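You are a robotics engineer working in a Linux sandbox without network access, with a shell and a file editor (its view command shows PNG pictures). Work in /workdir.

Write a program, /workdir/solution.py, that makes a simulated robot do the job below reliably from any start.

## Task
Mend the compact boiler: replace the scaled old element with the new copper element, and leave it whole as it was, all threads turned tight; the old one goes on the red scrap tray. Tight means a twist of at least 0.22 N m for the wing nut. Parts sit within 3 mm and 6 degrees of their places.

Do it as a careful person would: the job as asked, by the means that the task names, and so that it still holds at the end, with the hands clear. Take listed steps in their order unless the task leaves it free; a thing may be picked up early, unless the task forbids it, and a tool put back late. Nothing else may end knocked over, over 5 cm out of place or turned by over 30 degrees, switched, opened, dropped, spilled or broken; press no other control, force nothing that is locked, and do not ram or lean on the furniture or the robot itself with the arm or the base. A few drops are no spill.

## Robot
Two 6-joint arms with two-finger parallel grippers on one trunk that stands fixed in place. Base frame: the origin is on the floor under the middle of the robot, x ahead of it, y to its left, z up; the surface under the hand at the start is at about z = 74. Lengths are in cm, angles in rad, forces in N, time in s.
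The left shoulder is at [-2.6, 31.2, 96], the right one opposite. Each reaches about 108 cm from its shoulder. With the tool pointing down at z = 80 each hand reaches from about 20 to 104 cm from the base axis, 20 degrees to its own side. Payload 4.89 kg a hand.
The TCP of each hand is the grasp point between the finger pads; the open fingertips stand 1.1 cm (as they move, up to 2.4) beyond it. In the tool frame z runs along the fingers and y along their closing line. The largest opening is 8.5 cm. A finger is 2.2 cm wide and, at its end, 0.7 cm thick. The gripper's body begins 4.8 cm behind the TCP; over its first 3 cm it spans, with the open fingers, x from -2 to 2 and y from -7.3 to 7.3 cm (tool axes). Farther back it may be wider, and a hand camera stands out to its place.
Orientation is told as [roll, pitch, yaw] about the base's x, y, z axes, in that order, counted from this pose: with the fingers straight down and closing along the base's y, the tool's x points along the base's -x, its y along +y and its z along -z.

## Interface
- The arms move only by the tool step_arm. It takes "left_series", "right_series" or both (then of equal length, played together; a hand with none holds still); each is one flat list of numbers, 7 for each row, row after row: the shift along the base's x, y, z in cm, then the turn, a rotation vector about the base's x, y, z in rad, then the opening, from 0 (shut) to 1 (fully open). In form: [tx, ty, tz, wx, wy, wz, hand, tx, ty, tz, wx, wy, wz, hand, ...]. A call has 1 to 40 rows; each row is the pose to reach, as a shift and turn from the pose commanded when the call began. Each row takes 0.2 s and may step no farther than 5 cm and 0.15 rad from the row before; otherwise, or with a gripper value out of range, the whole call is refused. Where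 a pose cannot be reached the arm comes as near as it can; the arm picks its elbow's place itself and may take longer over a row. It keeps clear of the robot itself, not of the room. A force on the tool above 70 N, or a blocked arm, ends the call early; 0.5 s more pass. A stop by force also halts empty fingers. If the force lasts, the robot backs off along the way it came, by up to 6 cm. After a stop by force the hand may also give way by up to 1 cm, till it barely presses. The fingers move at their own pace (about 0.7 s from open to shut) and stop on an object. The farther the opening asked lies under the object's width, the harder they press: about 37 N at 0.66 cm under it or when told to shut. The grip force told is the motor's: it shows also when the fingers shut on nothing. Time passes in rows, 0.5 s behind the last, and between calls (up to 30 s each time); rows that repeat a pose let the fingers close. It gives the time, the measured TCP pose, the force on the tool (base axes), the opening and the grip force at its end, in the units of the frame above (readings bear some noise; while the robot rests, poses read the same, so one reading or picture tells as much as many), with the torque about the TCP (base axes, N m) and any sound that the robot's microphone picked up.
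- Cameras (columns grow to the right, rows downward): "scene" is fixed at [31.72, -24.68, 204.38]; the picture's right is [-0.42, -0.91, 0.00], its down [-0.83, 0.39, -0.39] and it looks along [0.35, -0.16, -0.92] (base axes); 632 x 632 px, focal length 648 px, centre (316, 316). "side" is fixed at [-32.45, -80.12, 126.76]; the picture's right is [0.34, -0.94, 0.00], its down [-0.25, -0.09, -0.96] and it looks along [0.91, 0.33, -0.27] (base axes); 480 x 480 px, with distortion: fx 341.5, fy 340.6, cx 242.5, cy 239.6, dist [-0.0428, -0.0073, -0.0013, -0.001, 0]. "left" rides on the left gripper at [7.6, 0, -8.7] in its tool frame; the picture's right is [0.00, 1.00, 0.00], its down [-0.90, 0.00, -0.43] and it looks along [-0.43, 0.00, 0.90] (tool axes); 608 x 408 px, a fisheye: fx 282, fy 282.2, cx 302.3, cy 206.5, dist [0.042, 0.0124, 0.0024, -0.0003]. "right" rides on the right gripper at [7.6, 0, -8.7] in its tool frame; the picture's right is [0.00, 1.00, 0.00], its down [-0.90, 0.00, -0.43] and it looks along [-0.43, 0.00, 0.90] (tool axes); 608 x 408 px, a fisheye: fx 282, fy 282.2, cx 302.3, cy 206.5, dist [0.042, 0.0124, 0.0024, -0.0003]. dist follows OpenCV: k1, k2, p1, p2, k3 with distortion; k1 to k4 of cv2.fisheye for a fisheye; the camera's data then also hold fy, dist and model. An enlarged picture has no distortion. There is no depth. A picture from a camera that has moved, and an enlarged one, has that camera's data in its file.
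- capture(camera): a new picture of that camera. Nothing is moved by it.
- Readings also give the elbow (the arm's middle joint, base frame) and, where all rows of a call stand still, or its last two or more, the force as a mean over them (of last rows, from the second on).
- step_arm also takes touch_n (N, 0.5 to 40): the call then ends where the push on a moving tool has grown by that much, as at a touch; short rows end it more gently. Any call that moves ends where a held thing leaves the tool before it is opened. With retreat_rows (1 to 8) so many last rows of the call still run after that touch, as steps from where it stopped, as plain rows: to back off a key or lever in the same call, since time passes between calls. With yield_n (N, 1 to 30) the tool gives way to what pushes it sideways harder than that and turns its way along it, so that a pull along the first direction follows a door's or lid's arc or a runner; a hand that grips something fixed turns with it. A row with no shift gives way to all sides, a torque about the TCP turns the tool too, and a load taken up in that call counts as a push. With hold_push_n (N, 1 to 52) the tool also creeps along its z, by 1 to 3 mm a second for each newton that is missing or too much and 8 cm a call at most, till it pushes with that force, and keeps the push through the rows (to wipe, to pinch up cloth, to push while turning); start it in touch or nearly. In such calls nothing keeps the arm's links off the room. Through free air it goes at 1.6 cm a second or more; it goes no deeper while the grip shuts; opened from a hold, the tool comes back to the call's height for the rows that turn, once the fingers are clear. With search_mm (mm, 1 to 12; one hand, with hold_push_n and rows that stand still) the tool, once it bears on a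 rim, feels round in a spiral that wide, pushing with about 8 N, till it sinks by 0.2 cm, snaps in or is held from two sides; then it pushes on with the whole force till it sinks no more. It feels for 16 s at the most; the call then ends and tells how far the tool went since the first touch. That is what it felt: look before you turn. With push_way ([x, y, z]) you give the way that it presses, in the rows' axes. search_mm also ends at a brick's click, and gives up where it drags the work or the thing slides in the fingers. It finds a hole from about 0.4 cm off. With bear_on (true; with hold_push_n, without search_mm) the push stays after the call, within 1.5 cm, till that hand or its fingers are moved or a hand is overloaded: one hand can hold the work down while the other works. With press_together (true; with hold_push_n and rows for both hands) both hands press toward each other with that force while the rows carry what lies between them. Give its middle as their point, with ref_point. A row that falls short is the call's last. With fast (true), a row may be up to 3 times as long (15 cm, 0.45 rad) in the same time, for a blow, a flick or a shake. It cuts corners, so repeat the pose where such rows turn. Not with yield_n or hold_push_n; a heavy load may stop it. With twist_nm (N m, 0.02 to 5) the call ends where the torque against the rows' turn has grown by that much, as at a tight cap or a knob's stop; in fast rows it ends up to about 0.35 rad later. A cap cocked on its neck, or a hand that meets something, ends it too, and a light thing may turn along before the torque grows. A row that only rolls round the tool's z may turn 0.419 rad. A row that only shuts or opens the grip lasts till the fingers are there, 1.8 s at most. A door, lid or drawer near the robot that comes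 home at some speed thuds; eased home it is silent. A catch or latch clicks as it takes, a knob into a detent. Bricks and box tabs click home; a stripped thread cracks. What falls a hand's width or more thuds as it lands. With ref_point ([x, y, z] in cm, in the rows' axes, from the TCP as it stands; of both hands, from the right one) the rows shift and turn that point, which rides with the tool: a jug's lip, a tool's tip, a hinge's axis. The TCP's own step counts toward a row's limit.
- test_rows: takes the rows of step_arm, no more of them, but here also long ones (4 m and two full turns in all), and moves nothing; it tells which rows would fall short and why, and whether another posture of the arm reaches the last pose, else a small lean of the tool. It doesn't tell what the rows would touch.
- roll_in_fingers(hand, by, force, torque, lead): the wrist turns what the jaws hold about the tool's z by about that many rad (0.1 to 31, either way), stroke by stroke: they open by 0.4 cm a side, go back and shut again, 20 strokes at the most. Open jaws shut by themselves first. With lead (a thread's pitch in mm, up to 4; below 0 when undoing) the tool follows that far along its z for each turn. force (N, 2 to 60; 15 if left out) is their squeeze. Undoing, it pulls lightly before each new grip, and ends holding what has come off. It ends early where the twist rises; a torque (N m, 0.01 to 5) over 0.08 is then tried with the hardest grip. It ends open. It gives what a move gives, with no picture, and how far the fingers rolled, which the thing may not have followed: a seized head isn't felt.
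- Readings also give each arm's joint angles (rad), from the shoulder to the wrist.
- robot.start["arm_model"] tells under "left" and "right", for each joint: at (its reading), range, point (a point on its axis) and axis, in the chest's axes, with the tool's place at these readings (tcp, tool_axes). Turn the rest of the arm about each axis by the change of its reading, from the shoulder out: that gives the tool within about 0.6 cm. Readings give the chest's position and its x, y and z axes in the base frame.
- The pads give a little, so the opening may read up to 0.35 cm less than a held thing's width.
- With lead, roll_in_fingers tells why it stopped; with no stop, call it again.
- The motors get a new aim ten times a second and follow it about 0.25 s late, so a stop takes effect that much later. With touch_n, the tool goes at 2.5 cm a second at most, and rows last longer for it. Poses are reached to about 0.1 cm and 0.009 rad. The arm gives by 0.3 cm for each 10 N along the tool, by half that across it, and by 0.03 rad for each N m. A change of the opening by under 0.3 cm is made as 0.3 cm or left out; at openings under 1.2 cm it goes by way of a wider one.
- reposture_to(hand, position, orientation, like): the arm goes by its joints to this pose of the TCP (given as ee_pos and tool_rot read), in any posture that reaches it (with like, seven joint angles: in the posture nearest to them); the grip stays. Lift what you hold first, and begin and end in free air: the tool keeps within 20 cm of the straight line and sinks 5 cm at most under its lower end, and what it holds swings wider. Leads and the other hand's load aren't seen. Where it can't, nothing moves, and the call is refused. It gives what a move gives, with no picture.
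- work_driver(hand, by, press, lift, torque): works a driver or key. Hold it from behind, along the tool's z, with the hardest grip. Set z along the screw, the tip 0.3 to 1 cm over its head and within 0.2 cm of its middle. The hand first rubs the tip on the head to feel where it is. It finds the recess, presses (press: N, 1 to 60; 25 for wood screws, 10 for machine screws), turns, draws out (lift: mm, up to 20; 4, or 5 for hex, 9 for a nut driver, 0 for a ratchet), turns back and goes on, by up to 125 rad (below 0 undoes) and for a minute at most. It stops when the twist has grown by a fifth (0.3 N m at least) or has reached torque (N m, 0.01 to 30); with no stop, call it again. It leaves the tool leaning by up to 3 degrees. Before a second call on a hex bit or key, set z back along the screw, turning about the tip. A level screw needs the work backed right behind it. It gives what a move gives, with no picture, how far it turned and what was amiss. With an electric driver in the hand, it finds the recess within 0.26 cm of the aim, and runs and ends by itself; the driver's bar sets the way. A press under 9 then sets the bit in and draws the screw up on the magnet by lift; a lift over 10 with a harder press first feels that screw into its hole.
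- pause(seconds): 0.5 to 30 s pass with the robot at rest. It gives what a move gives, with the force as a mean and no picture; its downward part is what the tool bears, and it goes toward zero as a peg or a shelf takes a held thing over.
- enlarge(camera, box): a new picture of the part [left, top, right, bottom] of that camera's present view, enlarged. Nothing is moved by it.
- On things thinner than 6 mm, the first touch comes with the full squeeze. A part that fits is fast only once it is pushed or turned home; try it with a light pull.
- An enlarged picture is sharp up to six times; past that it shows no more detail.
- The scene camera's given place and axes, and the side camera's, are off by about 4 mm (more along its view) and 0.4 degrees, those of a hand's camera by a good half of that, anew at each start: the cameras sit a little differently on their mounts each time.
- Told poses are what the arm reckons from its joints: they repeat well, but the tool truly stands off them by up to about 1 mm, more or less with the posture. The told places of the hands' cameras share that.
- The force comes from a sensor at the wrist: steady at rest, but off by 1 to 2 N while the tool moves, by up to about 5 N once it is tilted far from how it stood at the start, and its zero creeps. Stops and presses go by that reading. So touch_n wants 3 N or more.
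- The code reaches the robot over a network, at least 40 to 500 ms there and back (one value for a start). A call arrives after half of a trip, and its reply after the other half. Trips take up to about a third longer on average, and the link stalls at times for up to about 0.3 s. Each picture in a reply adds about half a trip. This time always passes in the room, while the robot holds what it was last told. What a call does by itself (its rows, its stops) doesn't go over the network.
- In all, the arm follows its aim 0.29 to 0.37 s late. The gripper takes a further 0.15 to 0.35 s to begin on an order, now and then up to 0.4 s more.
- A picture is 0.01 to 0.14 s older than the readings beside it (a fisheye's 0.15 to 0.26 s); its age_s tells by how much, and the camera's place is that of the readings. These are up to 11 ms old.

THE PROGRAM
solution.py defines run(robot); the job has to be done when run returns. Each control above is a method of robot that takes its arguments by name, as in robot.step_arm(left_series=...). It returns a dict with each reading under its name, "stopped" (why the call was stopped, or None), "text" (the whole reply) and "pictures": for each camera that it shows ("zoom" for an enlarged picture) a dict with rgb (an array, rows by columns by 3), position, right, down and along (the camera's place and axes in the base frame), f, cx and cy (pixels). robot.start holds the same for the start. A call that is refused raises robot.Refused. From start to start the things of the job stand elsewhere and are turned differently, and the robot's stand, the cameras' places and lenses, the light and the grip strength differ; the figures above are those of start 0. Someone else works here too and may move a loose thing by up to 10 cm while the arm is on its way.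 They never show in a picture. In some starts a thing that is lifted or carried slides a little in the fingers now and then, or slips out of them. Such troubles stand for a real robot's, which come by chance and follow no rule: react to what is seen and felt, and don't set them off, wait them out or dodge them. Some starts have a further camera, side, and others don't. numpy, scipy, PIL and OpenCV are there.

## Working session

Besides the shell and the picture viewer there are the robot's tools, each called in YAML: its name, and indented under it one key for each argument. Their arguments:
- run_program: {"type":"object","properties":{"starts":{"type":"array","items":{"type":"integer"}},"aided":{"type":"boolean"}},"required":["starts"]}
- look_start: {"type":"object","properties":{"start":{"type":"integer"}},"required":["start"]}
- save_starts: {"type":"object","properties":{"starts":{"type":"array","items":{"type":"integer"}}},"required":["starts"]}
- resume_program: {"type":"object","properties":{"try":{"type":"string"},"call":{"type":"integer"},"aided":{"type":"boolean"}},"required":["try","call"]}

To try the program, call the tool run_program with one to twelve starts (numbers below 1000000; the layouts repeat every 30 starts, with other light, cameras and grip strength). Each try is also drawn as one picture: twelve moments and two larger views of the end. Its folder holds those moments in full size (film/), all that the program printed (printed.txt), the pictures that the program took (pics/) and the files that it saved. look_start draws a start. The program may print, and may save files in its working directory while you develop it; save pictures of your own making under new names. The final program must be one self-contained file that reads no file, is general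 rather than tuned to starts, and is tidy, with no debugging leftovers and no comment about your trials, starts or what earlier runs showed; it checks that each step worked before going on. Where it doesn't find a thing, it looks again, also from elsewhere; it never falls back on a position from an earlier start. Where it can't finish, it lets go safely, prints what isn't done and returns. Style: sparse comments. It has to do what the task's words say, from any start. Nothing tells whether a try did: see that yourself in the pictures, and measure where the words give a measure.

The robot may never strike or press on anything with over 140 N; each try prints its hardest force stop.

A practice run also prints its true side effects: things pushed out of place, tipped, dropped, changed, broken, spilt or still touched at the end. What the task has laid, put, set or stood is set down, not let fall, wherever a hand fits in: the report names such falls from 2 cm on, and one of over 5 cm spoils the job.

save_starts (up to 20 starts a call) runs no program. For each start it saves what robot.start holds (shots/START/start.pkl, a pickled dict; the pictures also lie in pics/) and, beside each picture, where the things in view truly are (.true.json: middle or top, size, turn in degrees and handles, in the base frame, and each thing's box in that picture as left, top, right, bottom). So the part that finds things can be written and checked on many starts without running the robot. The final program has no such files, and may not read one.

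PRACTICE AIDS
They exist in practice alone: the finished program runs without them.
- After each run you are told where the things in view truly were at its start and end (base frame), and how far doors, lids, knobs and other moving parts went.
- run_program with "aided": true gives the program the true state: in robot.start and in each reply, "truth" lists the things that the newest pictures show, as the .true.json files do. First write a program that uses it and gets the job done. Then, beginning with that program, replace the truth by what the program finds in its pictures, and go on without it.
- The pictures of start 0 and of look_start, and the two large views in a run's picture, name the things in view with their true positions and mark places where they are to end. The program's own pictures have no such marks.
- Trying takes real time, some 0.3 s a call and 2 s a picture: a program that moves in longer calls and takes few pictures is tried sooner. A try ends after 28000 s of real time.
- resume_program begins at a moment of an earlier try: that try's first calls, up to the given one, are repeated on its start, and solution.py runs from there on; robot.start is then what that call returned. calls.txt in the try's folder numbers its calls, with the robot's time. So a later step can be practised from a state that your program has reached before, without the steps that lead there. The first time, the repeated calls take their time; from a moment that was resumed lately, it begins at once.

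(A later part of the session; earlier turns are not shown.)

```bash
cd /workdir; cat src/g_work.py
```

```text
# ---------------------------------------------------------------- seeing and moving at the bench

SIDES = (0, -1.2, 1.2)
STEREO = ((-1, 1), (0, 2), (0, -2), (1.2, 2.6), (-1.2, -2.6), (0, 0.9), (0, -0.9))


class Bench:
    def __init__(self, robot):
        self.robot = robot
        self.arms = [Arm(robot, 'left'), Arm(robot, 'right')]
        self.arm, self.doubts = None, set()
        self.board, self.boiler = Thing('board', BOARD, 0.3, fixed=True), Thing('boiler', BOILER, 0.38, fixed=True)
        self.tube, self.tray = Thing('tube', SOCKET, 0.5, 0, fixed=True), Thing('scrap tray', TRAY, 0.33)
        self.cover = Part('cover', COVER, 0.26, cover_grips(), 'snap', sway=4.5, sides=[np.eye(3), rot(X * 1.625)])
        self.cover.seats = seats(self.boiler, 0, 89.4, BOTH, (7.6, 1.3), 0.6, 0.7)
        self.cover.spots = [*resting(self.board, [(-16, 24), (-16, 27)], BOARD_TOP, BOTH),
                            *resting(self.board, [(-14, -50)], TABLE_TOP, BOTH, cost=1.0)]
        self.thermostat = Part('thermostat', THERMOSTAT, 0.46, thermostat_grips(), 'snap', 0,
                               sides=[rot(Y * QUARTER), rot(Y * 1.36), rot(Y * 1.8)])
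        self.thermostat.spots = seats(self.tube, 0, 0, ROUND, (9.6, 8.3), 0.6)
        self.nuts = [Part(f'{side} wing nut', NUT, 0.54, nut_grips(), 'thread',
                          sides=[np.eye(3), *(rot(Y * angle) @ rot(Z * roll) for angle in (0.5, QUARTER) for roll in (-0.33, 0.33))])
                     for side in ('left', 'right')]
        for nut, y in zip(self.nuts, (STUD, -STUD)):
            nut.turns = np.arange(-4, 4) * math.pi / 8
            nut.seats = seats(self.boiler, y, NUT_SEAT, ROUND, (3.3, 1.8), 1.1)
            nut.spots = resting(self.boiler, [(-8.8, 5.3), (-8.8, 2.0)], BOILER_TOP, ACROSS)
        self.frame = Part('clamp frame', FRAME, 0.35, frame_grips(), sway=3.0, sides=[np.eye(3), rot(Y * 0.3)])
        self.frame.seats = seats(self.boiler, 0, 90.8, BOTH, (3.5, 2.1), 0.45, 0.7)
        self.frame.spots = resting(self.boiler, [(-8.8, -8.6)], BOILER_TOP, BOTH)
        self.old, self.new = (Part(f'{age} element', ELEMENT, 0.3, element_grips(),
                                   sides=[np.eye(3), rot(Y * 1.38), rot(Y * 1.8)])
                              for age in ('old', 'new'))
        for element in self.old, self.new:
            element.seats = seats(self.boiler, 0, BOILER_TOP, BOTH, (11.5, 2.2, 0.9), 0.7)
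            element.spots = resting(self.board, [(-10.5, -23.5), (-13, -22.5), (-9, -22)], BOARD_TOP + 9.2, ROUND[::2])
        self.thermostat.seats = seats(self.old, 0, 3.05, ROUND, (9.6, 8.3), 1.0, 0.4)
        self.scrap = resting(self.tray, [(0, 0), (-2.5, -1.5)], 9.6, ROUND[::2])
        self.parts = [self.cover, self.thermostat, *self.nuts, self.frame, self.old, self.new]

    def beds(self, part, R):
        """Level places at which the part can be set down in this attitude."""
        grounds = [(self.board, [(-11, -23), (10, -26), (-14, 22)], BOARD_TOP),
                   (self.board, [(-12, -46), (-12, -55)], TABLE_TOP), (self.tray, [(0, 0)], 0.4)]
        if part in self.nuts:
            grounds = [(self.boiler, [(-9.3, 5), (-9.3, 2), (-9.3, -1)], BOILER_TOP)]
        if part is self.frame:
            grounds = [(self.boiler, [(-10.5, -8.3)], BOILER_TOP)]
        return [place for base, spots, height in grounds for spin in (BOTH if part.period else ROUND)
                for more in ((0, 0.5, 1.0) if part in self.nuts else (0,))
                for place in resting(base, spots, height + more, ROUND[::2], part.standing(R @ rot(Z * spin)), more)]

    def scenery(self, *skipped):
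        """Shapes and poses of all that is known, but for the skipped things."""
        if self.arm and self.arm.part:
            self.arm.part.T = self.arm.pose @ self.arm.held
        things = [thing for thing in (self.board, self.boiler, self.tray, *self.parts)
                  if thing.T is not None and thing not in skipped]
        return [(TRAY_WALLS if thing is self.tray else thing.shape, thing.T) for thing in things] + [(ROOM, self.board.T)]

    def room(self, arm, T, opening):
        return clearance(arm.body(T, opening), self.scenery(arm.part))

    def use(self, arm):
        if arm is not self.arm:
            self.withdraw()
            self.arm = arm
        if BOILER not in arm.gauges and not (arm.gauges and self.cover.fixed):
            self.calibrate()

    def turn_to(self, point, margin):
        """Changes to the other arm if that one reaches the point better by the margin."""
        if not self.arm.part:
            self.use(max(self.arms, key=lambda arm: min(arm.posture(tool(point, 0)).slack, 1) + margin * (arm is self.arm)))

    def withdraw(self):
        if self.arm:
            self.travel(self.arm.home)

    def route(self, start, goal):
        """Poses from start to goal, whatever their height. A load keeps from the table's edge until it is low."""
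        arm, stations = self.arm, [start, goal]
        low, high = sorted(stations, key=lambda T: T[2, 3])
        outside = -apply(inv(self.board.T), low[:3, 3])[0]
        inside = shifted(low, self.board.T[:3, 0] * (outside - 2) + 6 * Z)
        if arm.part and outside > 13 and (high - low)[2, 3] > 10 and self.room(arm, arm.eased(inside), arm.width) > 1:
            stations.insert(1, inside)
        return [T for A, B in zip(stations, stations[1:]) for T in arm.sweep(A, B)]

    def travel(self, goal, opening=WIDE):
        """Up, across at the lowest height that is clear, and down to the goal. A load stays low wherever it can."""
        arm = self.arm
        arm.aim = start = arm.pose
        jaw, ends, route = 0 if arm.part else opening, (start[2, 3], goal[2, 3]), self.route(start, goal)

        def room(T, height):
            return self.room(arm, arm.eased(raised(T, height)), max(jaw, arm.width))

        for margin, top in itertools.product((1.2, 0.0), max(ends) + np.arange(30)):
            if all(room(T, top) > margin for T in route):
                break
        else:
            raise Trouble('there is no clear way for the hand')
        heights = [top] * len(route)
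        for index, T in enumerate(route if arm.part else ()):
            while heights[index] - 1.5 > min(ends) and room(T, heights[index] - 1.5) > 2:
                heights[index] -= 1.5
        across = [raised(T, max(heights[max(index - 1, 0):index + 2])) for index, T in enumerate(route)]
        if arm.follow([arm.eased(T) for T in polyline([start, *across, across[-1], goal], 3.2)], 3.6, jaw):
            raise Trouble('the hand was stopped on its way')

    def viewpoint(self, point, distance, turn):
        """A pose with the camera before the point and the hand turned by that much from straight ahead, if any."""
        arm = self.arm
        out, sight = point - arm.base, unit(Z - (0.35 + 0.045 * arm.part.shape.radius) * Y) if arm.part else Z
        for leaning, more in sorted(itertools.product(np.arange(0, 1.05, 0.1), (0, 4, 8, 14)), key=lambda c: c[0] + c[1] / 20):
            T = tool(point, heading(out) + turn, unit(np.cross(out, Z)) * leaning)
            T = shifted(T, point - apply(T @ arm.camera, sight * (distance + more)))
            if arm.reaches(T) and self.room(arm, T, arm.width if arm.part else WIDE) > 2.8:
                return T
        return None

    def face(self, point, distance, turn):
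        T = self.viewpoint(point, distance, turn)
        if T is not None:
            self.travel(T)
        return T is not None

    def calibrate(self):
        """Finds the boiler and the hand camera's true place from three sides."""
        arm, shut = self.arm, self.cover.fixed
        shape, others = (SHUT_BOILER, []) if shut else (BOILER, self.scenery(self.boiler))
        views = [arm.look(apply(self.boiler.T, box(-12, 11, -11.5, 11.5, 89, 93))) for turn in (-1.3, 0, 1.3)
                 if self.face(apply(self.boiler.T, (-1, 0, 92)), 30 if shut else 23, turn)]
        stances = [self.boiler.centred(rot(Z * (yaw_of(self.boiler.T) + yaw))) for yaw in swings(0, 0.6, 0.04)]
        starts = search(shape, stances, grid(self.boiler.middle(), 11, 0.3), 0.6, views, 6)
        T, _ = best(fit(shape, T, views, [1, 1, 0, 0, 0, 0.04], 1.0, others) for T in [self.boiler.T, *starts])
        T, seen = fit(shape, T, views, [0.5, 0.5, 0, 0, 0, 0.02], 0.6, others, calibrate=arm)
        if seen < 0.33:
            raise Trouble('the boiler is not seen')
        self.move_boiler(T)
        arm.gauges.add(shape)
        if shut:
            self.cover.tint = np.median(np.vstack([view.hues(COVER, self.cover.T, []) for view in views]), axis=0)

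    def move_boiler(self, T):
        for part in self.parts:
            if part.fixed:
                part.T = T @ inv(self.boiler.T) @ part.T
        self.boiler.T, self.boiler.seen = T, True
        if self.tube.T is None or differ(self.board.T, T, 0.8, 0.04):
            self.board.T, self.tube.T = T, T @ pose(TUBE)

    def check(self, thing, reach=0.6):
        """Looks from where the hand is, and takes over the thing's pose if it shows there."""
        points = apply(thing.T, box(-12, 7, -11.5, 11.5, 90, 91)) if thing is self.boiler else thing.points()
        view, middle = self.arm.look(points), thing.middle()
        others = self.scenery(thing, self.board if thing is self.tube else None)
        if view.exposure(thing.shape, thing.T, others) < 0.12:
            return thing.seen
        finds = []
        for size in reach, 2 * reach:
            finds += [fit(thing.shape, turned(thing.T, Z * turn, middle), [view], [size, size, 0, 0, 0, 0.15], size,
                          others, pose(middle)) for turn in thing.turns]
            T, seen = best(finds)
            if seen > thing.least + 0.15:
                break
        thing.seen = seen * thing.likeness(T, [view], others) > thing.least * thing.leniency
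        if thing.seen and thing is self.boiler:
            self.move_boiler(T)
        elif thing.seen:
            thing.adopt(T)
        return thing.seen

    def check_grip(self):
        """Measures how the part sits in the fingers."""
        arm, part = self.arm, self.arm.part
        others = self.scenery(part)
        view, pads = arm.look(part.points()), arm.pose @ flat(0, 0, 1.5)
        starts = [turned(shifted(part.T, -Z * slide), pads[:3, 1] * angle, pads[:3, 3])
                  for angle in swings(0, 0.9, 0.3) for slide in (0, 0.6)]
        for tried in starts[:2], starts:
            T, seen = best(fit(part.shape, start, [view], [0.4, 0.05, 0.4, 0.02, 0.12, 0.12], 0.6, others, pads)
                           for start in tried)
            if seen > part.least + 0.15:
                break
        else:
            T, seen = best([(T, seen), *(fit(part.shape, T @ flat(0, 0, 0, turn), [view], [0.3] * 3 + [0.1] * 3, 0.6, others)
                                         for turn in swings(0, 0.3, 0.15))])
        if seen > part.least:
            part.adopt(T)
            arm.held = inv(arm.pose) @ part.T

    def ground(self, points, thing):
        """The points, each set on whatever lies uppermost at its place."""
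        heights = [shape.top(apply(inv(T), points)) + T[2, 3] for shape, T in self.scenery(thing, *self.parts)[:-1]]
        return np.c_[points[:, :2], np.clip(np.max(heights, axis=0), TABLE_TOP, BOILER_TOP)]

    def matches(self, thing, starts, views):
        """The poses to which the pictures draw these starts, rated, the best first."""
        shape, others = thing.shape, self.scenery(thing, *(part for part in self.parts if not part.seen))
        twins, step = [apply(T, shape.middle) for other, T in others if other is shape], shape.radius / 30

        def rated(T, *reaches):
            for reach in reaches:
                T, _ = fit(shape, T, views, [reach, reach, reach, *[0.2 * isinstance(thing, Part)] * 2, 0.2],
                           reach, others, pose(apply(T, shape.middle)))
            if any(np.linalg.norm(apply(T, shape.middle) - twin) < 0.6 * shape.radius for twin in twins):
                return T, 0.0
            contact = min(clearance([(shape, T)], others[:-1]), clearance([(shape, T)], others[-1:]) + 2,
                          apply(T, shape.hull)[:, 2].min() - TABLE_TOP)
            sunk = thing in (self.old, self.new) and np.linalg.norm((T - self.boiler.T)[:2, 3]) < 8
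            unlikely = 0 if sunk or place_under(T, thing.sockets()) else max(-0.4 - contact, contact - 1.2, 0)
            exposed = sorted(view.exposure(shape, T, others) for view in views)[-2:][0]
            seen = support(shape, T, views, others, True) * thing.likeness(T, views, others)
            return T, seen * min(exposed / 0.35, 1) / (1 + unlikely)

        finds = ranked(rated(T, 7 * step, 3 * step) for T in starts)
        for T, _ in finds[:3]:
            places = stacked(grid(apply(T, shape.middle), 9 * step, step), 4 * step, step)
            finds += [rated(T, 2 * step) for T in search(shape, [thing.centred(T[:3, :3])], places, step, views, 2)]
        return ranked(finds)

    def measure(self, thing, guess):
        """Looks closely from two sides, and takes over the thing's pose if it shows there."""
        shape, step = thing.shape, thing.shape.radius / 11
        middle = apply(guess, shape.middle)
        self.turn_to(middle + 12 * Z, 8)
        pairs = [[self.viewpoint(middle, 15 + 1.3 * shape.radius, turn) for turn in pair] for pair in STEREO]
        pairs = [pair for pair in pairs if all(T is not None for T in pair)]
        others = self.scenery(thing)

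        def exposure(pair):
            return min(0.8, *(self.arm.preview(T).exposure(shape, guess, others) for T in pair))

        views = []
        for T in max(pairs, key=lambda pair: round(4 * exposure(pair)), default=()):
            self.travel(T)
            views.append(self.arm.look(middle + (shape.radius + 1.5) * np.vstack([np.eye(3), -np.eye(3)])))
        if not views:
            return False
        places = stacked(grid(middle, 5 * step, step), 5 * step, step)
        starts = search(shape, [thing.centred(R) for R in thing.attitudes], places, step, views, 12, 12)
        T, seen = self.matches(thing, [guess, *starts], views)[0]
        if seen > 0.9 * thing.least:
            T = turned(T, -lean(T[:3, 2]) * (tilt(T) < 0.04), T[:3, 3])
            points = apply(T, shape.hull)
            height = (points - self.ground(points, thing))[:, 2].min()
            thing.adopt(shifted(T, -Z * height * (abs(height) < 0.25)))
            thing.seen = True
        return thing.seen

    def sift(self, thing, middle, views, guesses):
        """The best finds on the ground round about the middle."""
        shape, step = thing.shape, thing.shape.radius / 11
        coarse, fine = (self.ground(grid(middle, 11 + shape.radius, size), thing) for size in (step, max(step / 2, 0.2)))
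        coarse = stacked(coarse, 6 * step, 2 * step)
        starts = [T for attitudes, places, count in ((thing.usual, stacked(fine, step, step), 12),
                                                     (thing.attitudes, coarse[coarse[:, 2] >= TABLE_TOP], 16))
                  for T in search(shape, [thing.standing(R) for R in attitudes], places, step, views, count, count / 4)]
        return self.matches(thing, [*guesses, *starts], views)

    def scan(self, thing, middle, guesses):
        """Searches round about the middle from three sides, and looks closer at the best finds."""
        radius = thing.shape.radius
        area = stacked(self.ground(grid(middle, 11 + radius, 1.0), thing), radius, radius)
        centre = self.ground(grid(middle, 12, 1.0), thing).mean(axis=0)
        self.turn_to(centre + 12 * Z, 8)
        views = [self.arm.look(area) for turn in (-1.7, 0, 1.7) if self.face(centre + 3 * Z, 31, turn)]
        finds = [T for T, seen in views and self.sift(thing, middle, views, guesses) if seen > 0.7 * thing.least]
        elsewhere = [T for T in finds if np.linalg.norm(apply(T - finds[0], thing.shape.middle)) > radius]
        return any(self.measure(thing, T) for T in finds[:1] + elsewhere[:1])

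    def spot(self, thing, turn):
        """Looks whether a thing is still where it was."""
        self.turn_to(thing.middle() + 12 * Z, 8)
        return self.face(thing.middle(), 17 + thing.shape.radius, turn) and self.check(thing, 1.0)

    def comb(self, thing):
        """Looks round where a loose thing was, and then all over the bench."""
        middle = thing.middle()
        guesses = [thing.T, *(min(map(site, places), key=lambda T: sum(gap(T, thing.T)))
                              for places in (thing.seats, thing.spots) if places)]
        tiles = apply(self.board.T, [(x, y, 0) for x in (-12, 10) for y in (-54, -32, -10, 12, 34)])
        tiles = sorted(tiles, key=lambda tile: np.linalg.norm((tile - middle)[:2]))
        for area in middle, *tiles:
            if self.scan(thing, area, guesses):
                thing.fixed = thing.seated()
                break

    def locate(self, thing):
        thing.seen, before = False, thing.T
        if thing in (self.boiler, self.tube):
            self.calibrate()
        if not (thing.seen or thing.fixed and any(self.spot(thing, turn) for turn in SIDES) or thing is self.tube):
            self.comb(thing)
        if not differ(before, thing.T, 0.5, 0.1):
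            thing.leniency = max(0.6, 0.85 * thing.leniency)
        if not thing.seen:
            raise DeadEnd(f'the {thing.name} was not found')

    def way_out(self, arm, T, opening, obstacles):
        """The room round the open hand at a grip, and a shift after which it can rise freely."""
        def room(shift):
            return clearance(arm.body(shifted(T, shift), opening, False), obstacles, 0.8)

        here, back = room(0), -T[:3, 2]
        for out in (4 * back, 5 * unit(back + Z), 4 * Z, 7.5 * back) if here > -0.1 else ():
            path = [*(out * share for share in (0.25, 0.5, 0.75, 1)), *(out + Z * rise for rise in (2, 4, 7, 11))]
            if all(room(shift) > min(here, 0.5) - 0.1 for shift in path):
                return here, out
        return -1, 4 * back

    def plan(self, part, places, onward=(), rough=False, supposed=None):
        """The arm, grip and place that suit best for bringing the part to one of the places, if any do.

        With lists of onward places, it has to be possible to bring it on to one of those."""
        held = self.arm.part is part and supposed is None
        ways = [self.arm.grip._replace(pose=inv(self.arm.held))] if held else part.rough_grips() if rough else part.grips
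        ways = [grip for grip in ways if places and not (grip.cost >= MAKESHIFT and places[0].stops[1:])]
        if not ways:
            return None
        poses = np.array([grip.pose for grip in ways])
        goals, others = np.array([site(place) for place in places]), self.scenery(part)
        start = part.T if supposed is None else supposed
        prices = np.array([place.cost + 0.11 * gap(start, goal)[1] for place, goal in zip(places, goals)])
        loose = [(other.shape, other.T) for other in self.parts if other is not part and not other.fixed]

        def strain(arm, hands, lift):
            low, high = arm.posture(hands), arm.posture(flat(0, 0, lift) @ hands)
            leaning = np.arccos(np.clip(-hands[:, 2, 2], -1, 1))
            cost = leaning + 0.5 * leaning ** 2 + 0.1 * np.abs(low.spin) + 0.4 * np.maximum(1 - high.slack, 0)
            able = low.free & (high.slack > -part.sway) & (leaning < 1.62)
            return np.where(able & (np.min([joint[:, 2] for joint in low.joints], axis=0) > TABLE_TOP + 5), cost, np.inf)

        @functools.cache
        def fits(index):
            sunk = places[index].stops[1:]
            path = [(part.shape, shifted(goals[index], Z * height)) for height in ((0, 3, 6) if sunk else (0.8, 4))]
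            return clearance(path, loose if sunk else others) > 0.4

        @functools.cache
        def leads_on(index):
            return not onward or any(self.plan(part, more, supposed=goals[index]) for more in onward)

        options = []
        for arm in [self.arm] if held else self.arms:
            costs = np.zeros(1) if held else strain(arm, start @ poses, part.lift(start)) + 0.3 * (arm is not self.arm)
            for way in np.flatnonzero(costs < np.inf):
                grip = ways[way]
                missed = sum(np.all(np.less(gap(grip.pose, miss), (1.0, 0.4))) for miss in part.misses)
                totals = strain(arm, goals @ grip.pose, places[0].stops[0]) + prices
                options.append((totals + costs[way] + grip.cost + 0.5 * missed, arm, grip))
        found, least = None, np.inf
        for totals, arm, grip in sorted(options, key=lambda option: option[0].min()):
            if totals.min() >= least:
                break
            tight = 0.8 if held else self.way_out(arm, start @ grip.pose, grip.opening, [(part.shape, start), *others])[0]
            order = itertools.takewhile(lambda index: totals[index] + 0.4 * (0.8 - tight) < least, np.argsort(totals))
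            for index in itertools.islice(filter(fits, order), (200 if held else 25) * (tight > 0.03)):
                room = self.way_out(arm, goals[index] @ grip.pose, grip.opening, [(part.shape, goals[index]), *others])[0]
                cost = totals[index] + 0.4 * (0.8 - min(tight, room))
                if room > (-0.1 if held else 0.05) and cost < least and leads_on(index):
                    found, least = Way(arm, grip, places[index]), cost - 0.05
                    if onward or supposed is not None:
                        return found
        return found
```

```bash
cd /workdir; cat src/h_job.py
```

```text
# ---------------------------------------------------------------- the job

PITCH, THREAD, TIGHT, STIFFNESS, ATTEMPTS = 0.125, 0.8, 0.36, 17, 10
FIRST_SPIN, LAST_SPIN = 2.85, 2.85 - math.pi


class Spanner:
    """Rows that work a wing nut by its hub, told by the last joint's angle. The hand leans where the nut is far off."""

    def __init__(self, arm, T):
        self.arm = arm
        self.leaning = attitude(arm.eased(tool([*T[:2, 3], NUT_SEAT + 3.8], 0)))[1]
        self.base = T[:3, 3].copy()
        self.straight = arm.posture(tool(self.base + 2.6 * Z, 0, self.leaning)).swing
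        self.wings = yaw_of(T) + math.pi / 2 - self.straight
        self.idle_force = self.idle_torque = 0.0

    def pull(self):
        return self.idle_force - self.arm.force[2]

    def twist(self):
        return self.arm.torque[2] - self.idle_torque

    def nut(self, spin):
        return flat(*self.base, self.straight + spin - math.pi / 2)

    def at(self, spin, lift=0.0):
        hub = self.base + Z * (0.6 + 1.2 * np.linalg.norm(self.leaning) + lift)
        return self.arm.eased(tool(hub, self.straight + spin, self.leaning) @ flat(0, 0, -2.0))

    def roll(self, first, last, jaw, lift=0.0, step=0.4):
        spins = np.linspace(first, last, max(1, math.ceil(abs(last - first) / step)) + 1)
        return [(self.at(spin, lift), jaw) for spin in spins[1:]]

    def stroke(self, first, last, step):
        self.base[2] = max(self.base[2] + PITCH * (last - first) / (2 * math.pi), NUT_SEAT)
        return self.roll(first, last, 0, step=step)

    def regrip(self, first, last):
        """Lets go, turns the hand above the wings, and takes the hub again."""
        rise = [(self.at(first, lift), NUT_GAP) for lift in (0, 1.5, 2.2)]
        sink = [(self.at(last, lift), NUT_GAP) for lift in (2.2, 0.7, 0, 0, 0)]
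        return [(self.at(first), 0), *rise, *self.roll(first, last, NUT_GAP, 2.2), *sink, (self.at(last), 0)]


class Job(Bench):
    def survey(self):
        for arm in self.arms:
            arm.follow(arm.sweep(arm.pose, arm.home), 3.5)
        stances = [flat(0, 0, 0, yaw) for yaw in np.arange(-1.0, 0.8, 0.06)]
        finds = []
        for camera in sorted(self.robot.start['pictures'], key=lambda name: name != 'scene'):
            view = View(self.robot.capture(camera=camera)['pictures'][camera])
            finds += [fit(BENCH, T, [view], [2, 2, 0.4, 0, 0, 0.06], 2.0)
                      for T in search(BENCH, stances, grid((85, 0, 0), (24, 54), 1.5), 1.5, [view], 6)]
            T, seen = best(finds)
            if seen > 0.46:
                break
        self.board.T = self.boiler.T = flat(*T[:2, 3], 0, yaw_of(T))
        for part in self.cover, *self.nuts, self.frame, self.old, self.thermostat:
            part.T, part.fixed = site(part.seats[0]), True
        self.use(max(self.arms, key=lambda arm: arm.posture(self.boiler.T @ tool(100 * Z, 0)).slack))
        self.tray.T = self.board.T @ flat(0, 26.5, BOARD_TOP)
        self.new.T = self.board.T @ flat(2, -26, BOARD_TOP + 9.2)

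    def find(self, *things):
        for thing in things:
            if thing.seen and thing in self.doubts:
                self.spot(thing, 0)
            self.doubts.discard(thing)
        for thing in sorted(things, key=lambda thing: -thing.shape.radius):
            if not thing.seen:
                self.locate(thing)

    def suspect(self, point):
        """Has the loose parts near this point looked at again."""
        self.doubts.update(part for part in self.parts if not part.fixed and part is not self.arm.part
                           and np.linalg.norm((part.middle() - point)[:2]) < 12 + part.shape.radius)

    def close_on(self, part, goal, grip, out):
        """Comes in round the part and shuts the fingers; gives the force reading from before."""
        arm = self.arm
        arm.approach([shifted(goal, 0.6 * out)], 1.0)
        if arm.approach([shifted(goal, 0.2 * out), goal], touch_n=6) and gap(arm.pose, goal)[0] > 0.3:
            part.seen = False
            raise Trouble(f'the fingers met something on their way to the {part.name}')
        unloaded = arm.force[2]
        arm.set_jaw(0)
        if arm.width < 0.12 or (abs(arm.width - grip.width) > 0.4 and grip.cost < ROUGH):
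            part.seen = False
            raise Trouble(f'the fingers missed the {part.name}')
        return unloaded

    def pick(self, part, grip):
        arm, before, lift = self.arm, part.T, part.lift(part.T)
        out = self.way_out(arm, part.T @ grip.pose, grip.opening, self.scenery())[1]
        part.misses.append(grip.pose)
        self.travel(shifted(part.T @ grip.pose, out), grip.opening)
        if not self.check(part) or differ(before, part.T, 0.6, 0.15):
            part.misses.pop()
            raise Trouble(f'the {part.name} is not where it was')
        unloaded = self.close_on(part, part.T @ grip.pose, grip, out)
        arm.part, arm.grip, arm.held, part.fixed = part, grip._replace(width=arm.width), inv(grip.pose), False
        if arm.nudge(Z * 3, 0.4) or unloaded - arm.force[2] > 12:
            arm.part, part.fixed = None, bool(place_under(part.T, part.seats))
            arm.go(part.T @ grip.pose, 1.0)
            raise Trouble(f'the {part.name} does not come away')
        if lift > 3:
            arm.nudge(Z * (lift - 3), 1.0)
        part.misses.clear()

    def engage(self, nut, lowest):
        """Takes the nut on its stud by the hub, with the last joint less than half a turn above that angle."""
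        self.turn_to(nut.middle() + 3 * Z, 0.3)
        arm, spanner = self.arm, Spanner(self.arm, nut.T)
        self.travel(spanner.at(lowest + QUARTER, 4), NUT_GAP)
        if not (self.check(nut) and nut.seated()):
            nut.seen = False
            raise Trouble(f'the {nut.name} is not seen on its stud')
        spanner = Spanner(arm, nut.T)
        first = (spanner.wings - lowest) % math.pi + lowest
        arm.play(spanner.roll(lowest + QUARTER, first, NUT_GAP, 4))
        spanner.idle_torque = arm.torque[2]
        spanner.idle_force = self.close_on(nut, spanner.at(first), nut.grips[0], 4 * Z)
        arm.aim = spanner.at(first)
        return spanner, first

    def unscrew(self, nut):
        """Half turns, each with a light pull at its end, till the nut comes away."""
        spanner, first = self.engage(nut, -FIRST_SPIN)
        arm, last = self.arm, -LAST_SPIN
        rows = spanner.stroke(first, last, 0.2)
        for _ in range(26):
            stopped = arm.play(rows + [(spanner.at(last, 0.4), 0)] * 3)
            nut.T = spanner.nut(last)
            if stopped or abs(arm.width - HUB) > 0.5:
                break
            if spanner.pull() < 3:
                held = inv(spanner.at(last)) @ nut.T
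                if not arm.nudge(Z * 0.7, 0.2, touch_n=5):
                    arm.part, arm.grip, arm.held, nut.fixed = nut, nut.grips[0], held, False
                    arm.nudge(Z * 2, 0.5)
                    return
                arm.aim = shifted(arm.pose, Z * spanner.pull() / STIFFNESS)
            rows = spanner.regrip(last, -FIRST_SPIN) + spanner.stroke(-FIRST_SPIN, last, 0.4)
        raise Trouble(f'the {nut.name} does not come off')

    def start_thread(self, nut, stud):
        """Gives the held nut that rests on its stud a first turn."""
        arm = self.arm
        arm.nudge(-0.2 * Z)
        turn = [turned(arm.aim, -Z * angle, stud) for angle in np.arange(0, math.pi, 0.14)]
        arm.follow([arm.aim, *itertools.takewhile(arm.reaches, turn)])
        T = arm.pose @ arm.held
        nut.T = flat(*stud[:2], min(T[2, 3], NUT_SEAT + THREAD), yaw_of(T))

    def tighten(self, nut):
        """Half turns till the twist rises, then small steps till it is tight."""
        self.find(nut)
        if not nut.fixed:
            self.bring(nut, nut.seats)
        spanner, first = self.engage(nut, LAST_SPIN)
        arm = self.arm
        for _ in range(24):
            last = LAST_SPIN
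            if arm.play(spanner.stroke(first, last, 0.4 if spanner.base[2] > NUT_SEAT + 0.25 else 0.15), twist_nm=0.12):
                last = wrap(attitude(arm.pose)[0] - spanner.straight)
                while last > -2.7 and spanner.twist() < TIGHT:
                    last -= 0.1
                    arm.play([(spanner.at(last), 0)])
            nut.T = spanner.nut(last)
            if spanner.twist() >= TIGHT or abs(arm.width - HUB) > 0.5:
                break
            first = last + math.pi
            arm.play(spanner.regrip(last, first))
        tight = spanner.twist() >= TIGHT and nut.T[2, 3] < NUT_SEAT + THREAD / 2
        self.back_off()
        if not tight:
            self.bring(nut, nut.seats)
            raise Trouble(f'the {nut.name} did not get tight')
        nut.T[2, 3] = NUT_SEAT

    def height_over(self, place):
        return (self.arm.pose @ self.arm.held - site(place))[2, 3]

    def lower(self, place):
        """Lines the held part up over the place and lowers it till it touches; tells whether it got there."""
        arm = self.arm

        def over(height):
            return shifted(site(place) @ inv(arm.held), Z * height)

        self.travel(over(place.stops[0]))
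        for height, lower in zip(place.stops, place.stops[1:] or (1.0,)):
            for _ in range(3):
                aimed = over(height)
                self.check_grip()
                if place.base is not self.board and not self.check(place.base):
                    raise Trouble(f'the {place.base.name} is not where it was')
                if differ(aimed, over(height), 3.0, 0.25):
                    raise Trouble(f'the {arm.part.name} has shifted against its place')
                if not differ(aimed, over(height), 0.5, 0.05):
                    break
                arm.aim = arm.pose
                arm.go(over(height), 1.0)
            if arm.approach([over(lower + 0.6), over(lower)][len(place.stops) < 2:], touch_n=5):
                return False
        arm.approach([over(-0.8)], 0.25 if place.stops[-1] < 3 else 0.5, touch_n=3.5)
        if self.height_over(place) > place.play and len(place.stops) > 1:
            arm.play([(arm.aim, 0)] * 3, hold_push_n=8, search_mm=3, push_way=[0, 0, -1])
        return self.height_over(place) < place.play

    def press(self, part):
        """Pushes on the part's top with shut fingertips, harder and harder, till it snaps in."""
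        arm = self.arm
        top = apply(part.T, Z * (part.shape.high[2] + fingertip(0)))
        arm.go(tool(top + Z, attitude(arm.pose)[0]), 1.0)
        arm.set_jaw(0)
        unloaded = arm.force[2]
        arm.nudge(-1.8 * Z, 0.25, touch_n=4)
        for _ in range(9):
            if 'snap' in arm.sounds or arm.force[2] - unloaded > 50:
                break
            arm.nudge(-0.45 * Z, 0.25, hold=0)
        arm.nudge(Z * (3 + (arm.force[2] - unloaded) / STIFFNESS), 1.0)
        arm.set_jaw(part.grips[0].opening)
        if 'snap' not in arm.sounds:
            raise Trouble(f'the {part.name} does not snap in')

    def put(self, place):
        arm, part, grip = self.arm, self.arm.part, self.arm.grip
        fasten = among(place, part.seats)
        arm.sounds.clear()
        if not self.lower(place):
            arm.aim = arm.pose
            arm.nudge(Z * max(place.stops[0] - self.height_over(place), 0), 0.7)
            self.suspect(part.middle())
            raise Trouble(f'the {part.name} does not go into its place')
        T, goal = arm.pose @ arm.held, site(place)
        part.T = shifted(turned(T, -lean(T[:3, :3] @ goal[2, :3]), T[:3, 3]), Z * (goal - T)[2, 3])
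        if fasten and part.fastening == 'thread':
            self.start_thread(part, goal[:3, 3])
        arm.part, part.fixed = None, fasten
        self.back_off(grip.opening)
        if fasten and part.fastening == 'snap' and 'snap' not in arm.sounds:
            self.press(part)
        part.seen = grip.cost < MAKESHIFT and tilt(goal) < 0.1 and self.check(part)
        self.find(part)
        if differ(part.T, goal, 2.5, np.inf) or tilt(inv(goal) @ part.T) > 0.3 or part.fixed != fasten:
            raise Trouble(f'the {part.name} has not stayed where it was put')
        if fasten and not part.fastening and self.check(self.boiler) and differ(part.T, site(place), 0.22, 0.07):
            raise Trouble(f'the {part.name} sits askew')

    def back_off(self, opening=None):
        """Opens fingers that carry nothing, and draws them back."""
        arm = self.arm
        if arm and not arm.part:
            arm.aim = arm.pose
            if arm.jaw == 0:
                arm.set_jaw(opening or min(WIDE, max(arm.width + 1.3, NUT_GAP)))
            arm.aim = arm.pose
            arm.nudge(self.way_out(arm, arm.pose, arm.jaw, self.scenery())[1], 1.0, touch_n=10)

    def let_go(self):
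        """Sets down what the hand still holds, and takes the hand away."""
        arm = self.arm
        try:
            if arm.part:
                self.put(self.way(arm.part, arm.part.spots).place)
        except Trouble:
            if arm.part:
                arm.nudge(-40 * Z, 0.5, touch_n=4)
                arm.part = None
        self.back_off()
        self.withdraw()

    def way(self, part, places):
        """Straight to the places if that can be done, a part to be refitted the way round it was; else by a station."""
        held = self.arm.part is part
        stations = [part.spots, *(self.beds(part, R) for R in part.sides if held or tilt(R) < max(tilt(part.T) - 0.3, 0.1))]
        stations.append(self.beds(part, part.T[:3, :3]))
        choices = [(places, ()), *((station, [places, *stations[:rank]]) for rank, station in enumerate(stations))]
        choices += [(station, ()) for station in (stations if held else stations[:-1])]
        choices += [(stations[-1], (), True)]
        way = next(filter(None, (self.plan(part, *choice) for choice in choices)), None)
        if not way:
            part.seen = held
            raise DeadEnd(f'no hand can move the {part.name}')
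        return way

    def bring(self, part, places):
        """Takes the part to one of the places, by way of stations where need be."""
        for _ in range(5):
            self.find(self.boiler, *self.parts, places[0].base)
            if part.fixed and part.fastening == 'thread':
                self.unscrew(part)
            elif self.arm.part is not part:
                arm, grip, _ = self.way(part, places)
                self.use(arm)
                self.pick(part, grip)
            place = self.way(part, places).place
            self.put(place)
            if among(place, places):
                return
        raise DeadEnd(f'the {part.name} cannot be turned the right way up')

    def remove(self, part):
        self.bring(part, part.spots)

    def refit(self, part):
        self.bring(part, part.seats)

    def renew(self):
        self.refit(self.new)
        turn = flat(0, 0, 0, yaw_of(inv(self.new.T) @ self.boiler.T))
        self.thermostat.seats = [seat._replace(base=self.new, pose=turn @ seat.pose) for seat in self.thermostat.seats]

    def free_tube(self):
        self.find(self.new)
        if not self.plan(self.thermostat, self.thermostat.spots):
            self.remove(self.new)

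    def scrapped(self):
        self.find(self.tray, self.old)
        x, y, z = apply(inv(self.tray.T), self.old.middle())
        return not self.arm.part and max(abs(x), abs(y)) < 7.5 and z < 8

    def discard(self):
        try:
            self.bring(self.old, self.scrap)
        except DeadEnd:
            if not self.scrapped():
                raise

    def review(self):
        self.doubts.update([self.tray, self.old])
        if not self.scrapped():
            self.discard()

    def steps(self):
        yield 'find the boiler', self.survey
        yield 'take the cover off', self.remove, self.cover
        yield 'find the new element', self.locate, self.new
        yield 'make room at the tube', self.free_tube
        for part in self.thermostat, *self.nuts, self.frame:
            yield f'take the {part.name} off', self.remove, part
        yield 'put the old element on the scrap tray', self.discard
        yield 'fit the new element', self.renew
        yield 'fit the clamp frame', self.refit, self.frame
        for nut in self.nuts:
            yield f'screw the {nut.name} on', self.tighten, nut
        yield f'tighten the {self.nuts[0].name} once more', self.tighten, self.nuts[0]
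        for part in self.thermostat, self.cover:
            yield f'fit the {part.name}', self.refit, part
        yield 'see that the old element is still on the tray', self.review
        yield 'take the hands away', self.withdraw

    def persist(self, action, *things):
        patience = ATTEMPTS
        while True:
            try:
                return action(*things)
            except (Trouble, self.robot.Refused) as trouble:
                patience -= 4 if isinstance(trouble, DeadEnd) else 1
                if patience <= 0:
                    raise
                print(f'Trying again: {trouble}.')
                self.back_off()
                for part in self.parts:
                    if not part.seen:
                        self.suspect(part.middle())


def run(robot):
    job = Job(robot)
    steps = list(job.steps())
    for index, (_, *step) in enumerate(steps):
        try:
            job.persist(*step)
        except (Trouble, robot.Refused) as trouble:
            print(f'Stopped: {trouble}. Not done: {"; ".join(name for name, *_ in steps[index:])}.')
            with contextlib.suppress(Trouble, robot.Refused):
                if job.arm:
                    job.let_go()
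            return
    print('The boiler is mended.')
```

```bash
cd /workdir; ls runs | tail -30; for s in 99 102; do echo == $s; cat runs/021_start$s/printed.txt | cut -c1-200; done
```

```text
019_start64
019_start65
019_start66
019_start68
019_start69
019_start71
019_start72
019_start73
020_start100
020_start101
020_start102
020_start90
020_start91
020_start93
020_start94
020_start95
020_start96
020_start97
020_start98
020_start99
021_start100
021_start101
021_start102
021_start90
021_start91
021_start95
021_start96
021_start97
021_start98
021_start99
== 99
[19 39.1] Trying again: the cover slipped out of the fingers.
[165 536.1] Trying again: the old element slipped out of the fingers.
[192 641.9] Trying again: the old element does not go into its place.
[196 649.8] Trying again: no hand can move the old element.
[196 649.8] Stopped: no hand can move the old element. Not done: put the old element on the scrap tray; fit the new element; d; fit the clamp frame; screw the left wing nut on; screw the right wing nu
== 102
[19 48.2] Trying again: the cover slipped out of the fingers.
[167 588.1] Trying again: the fingers met something on their way to the old element.
[244 741.0] Trying again: the left wing nut slipped out of the fingers.
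[419 1244.6] Trying again: the cover slipped out of the fingers.
[428 1299.2] Trying again: the hand was stopped on its way.
[436 1351.4] Trying again: the hand was stopped on its way.
[444 1403.8] Trying again: the hand was stopped on its way.
[452 1455.8] Trying again: the hand was stopped on its way.
[460 1507.7] Trying again: the hand was stopped on its way.
[468 1560.0] Trying again: the hand was stopped on its way.
[476 1610.9] Trying again: the hand was stopped on its way.
dev limit
```

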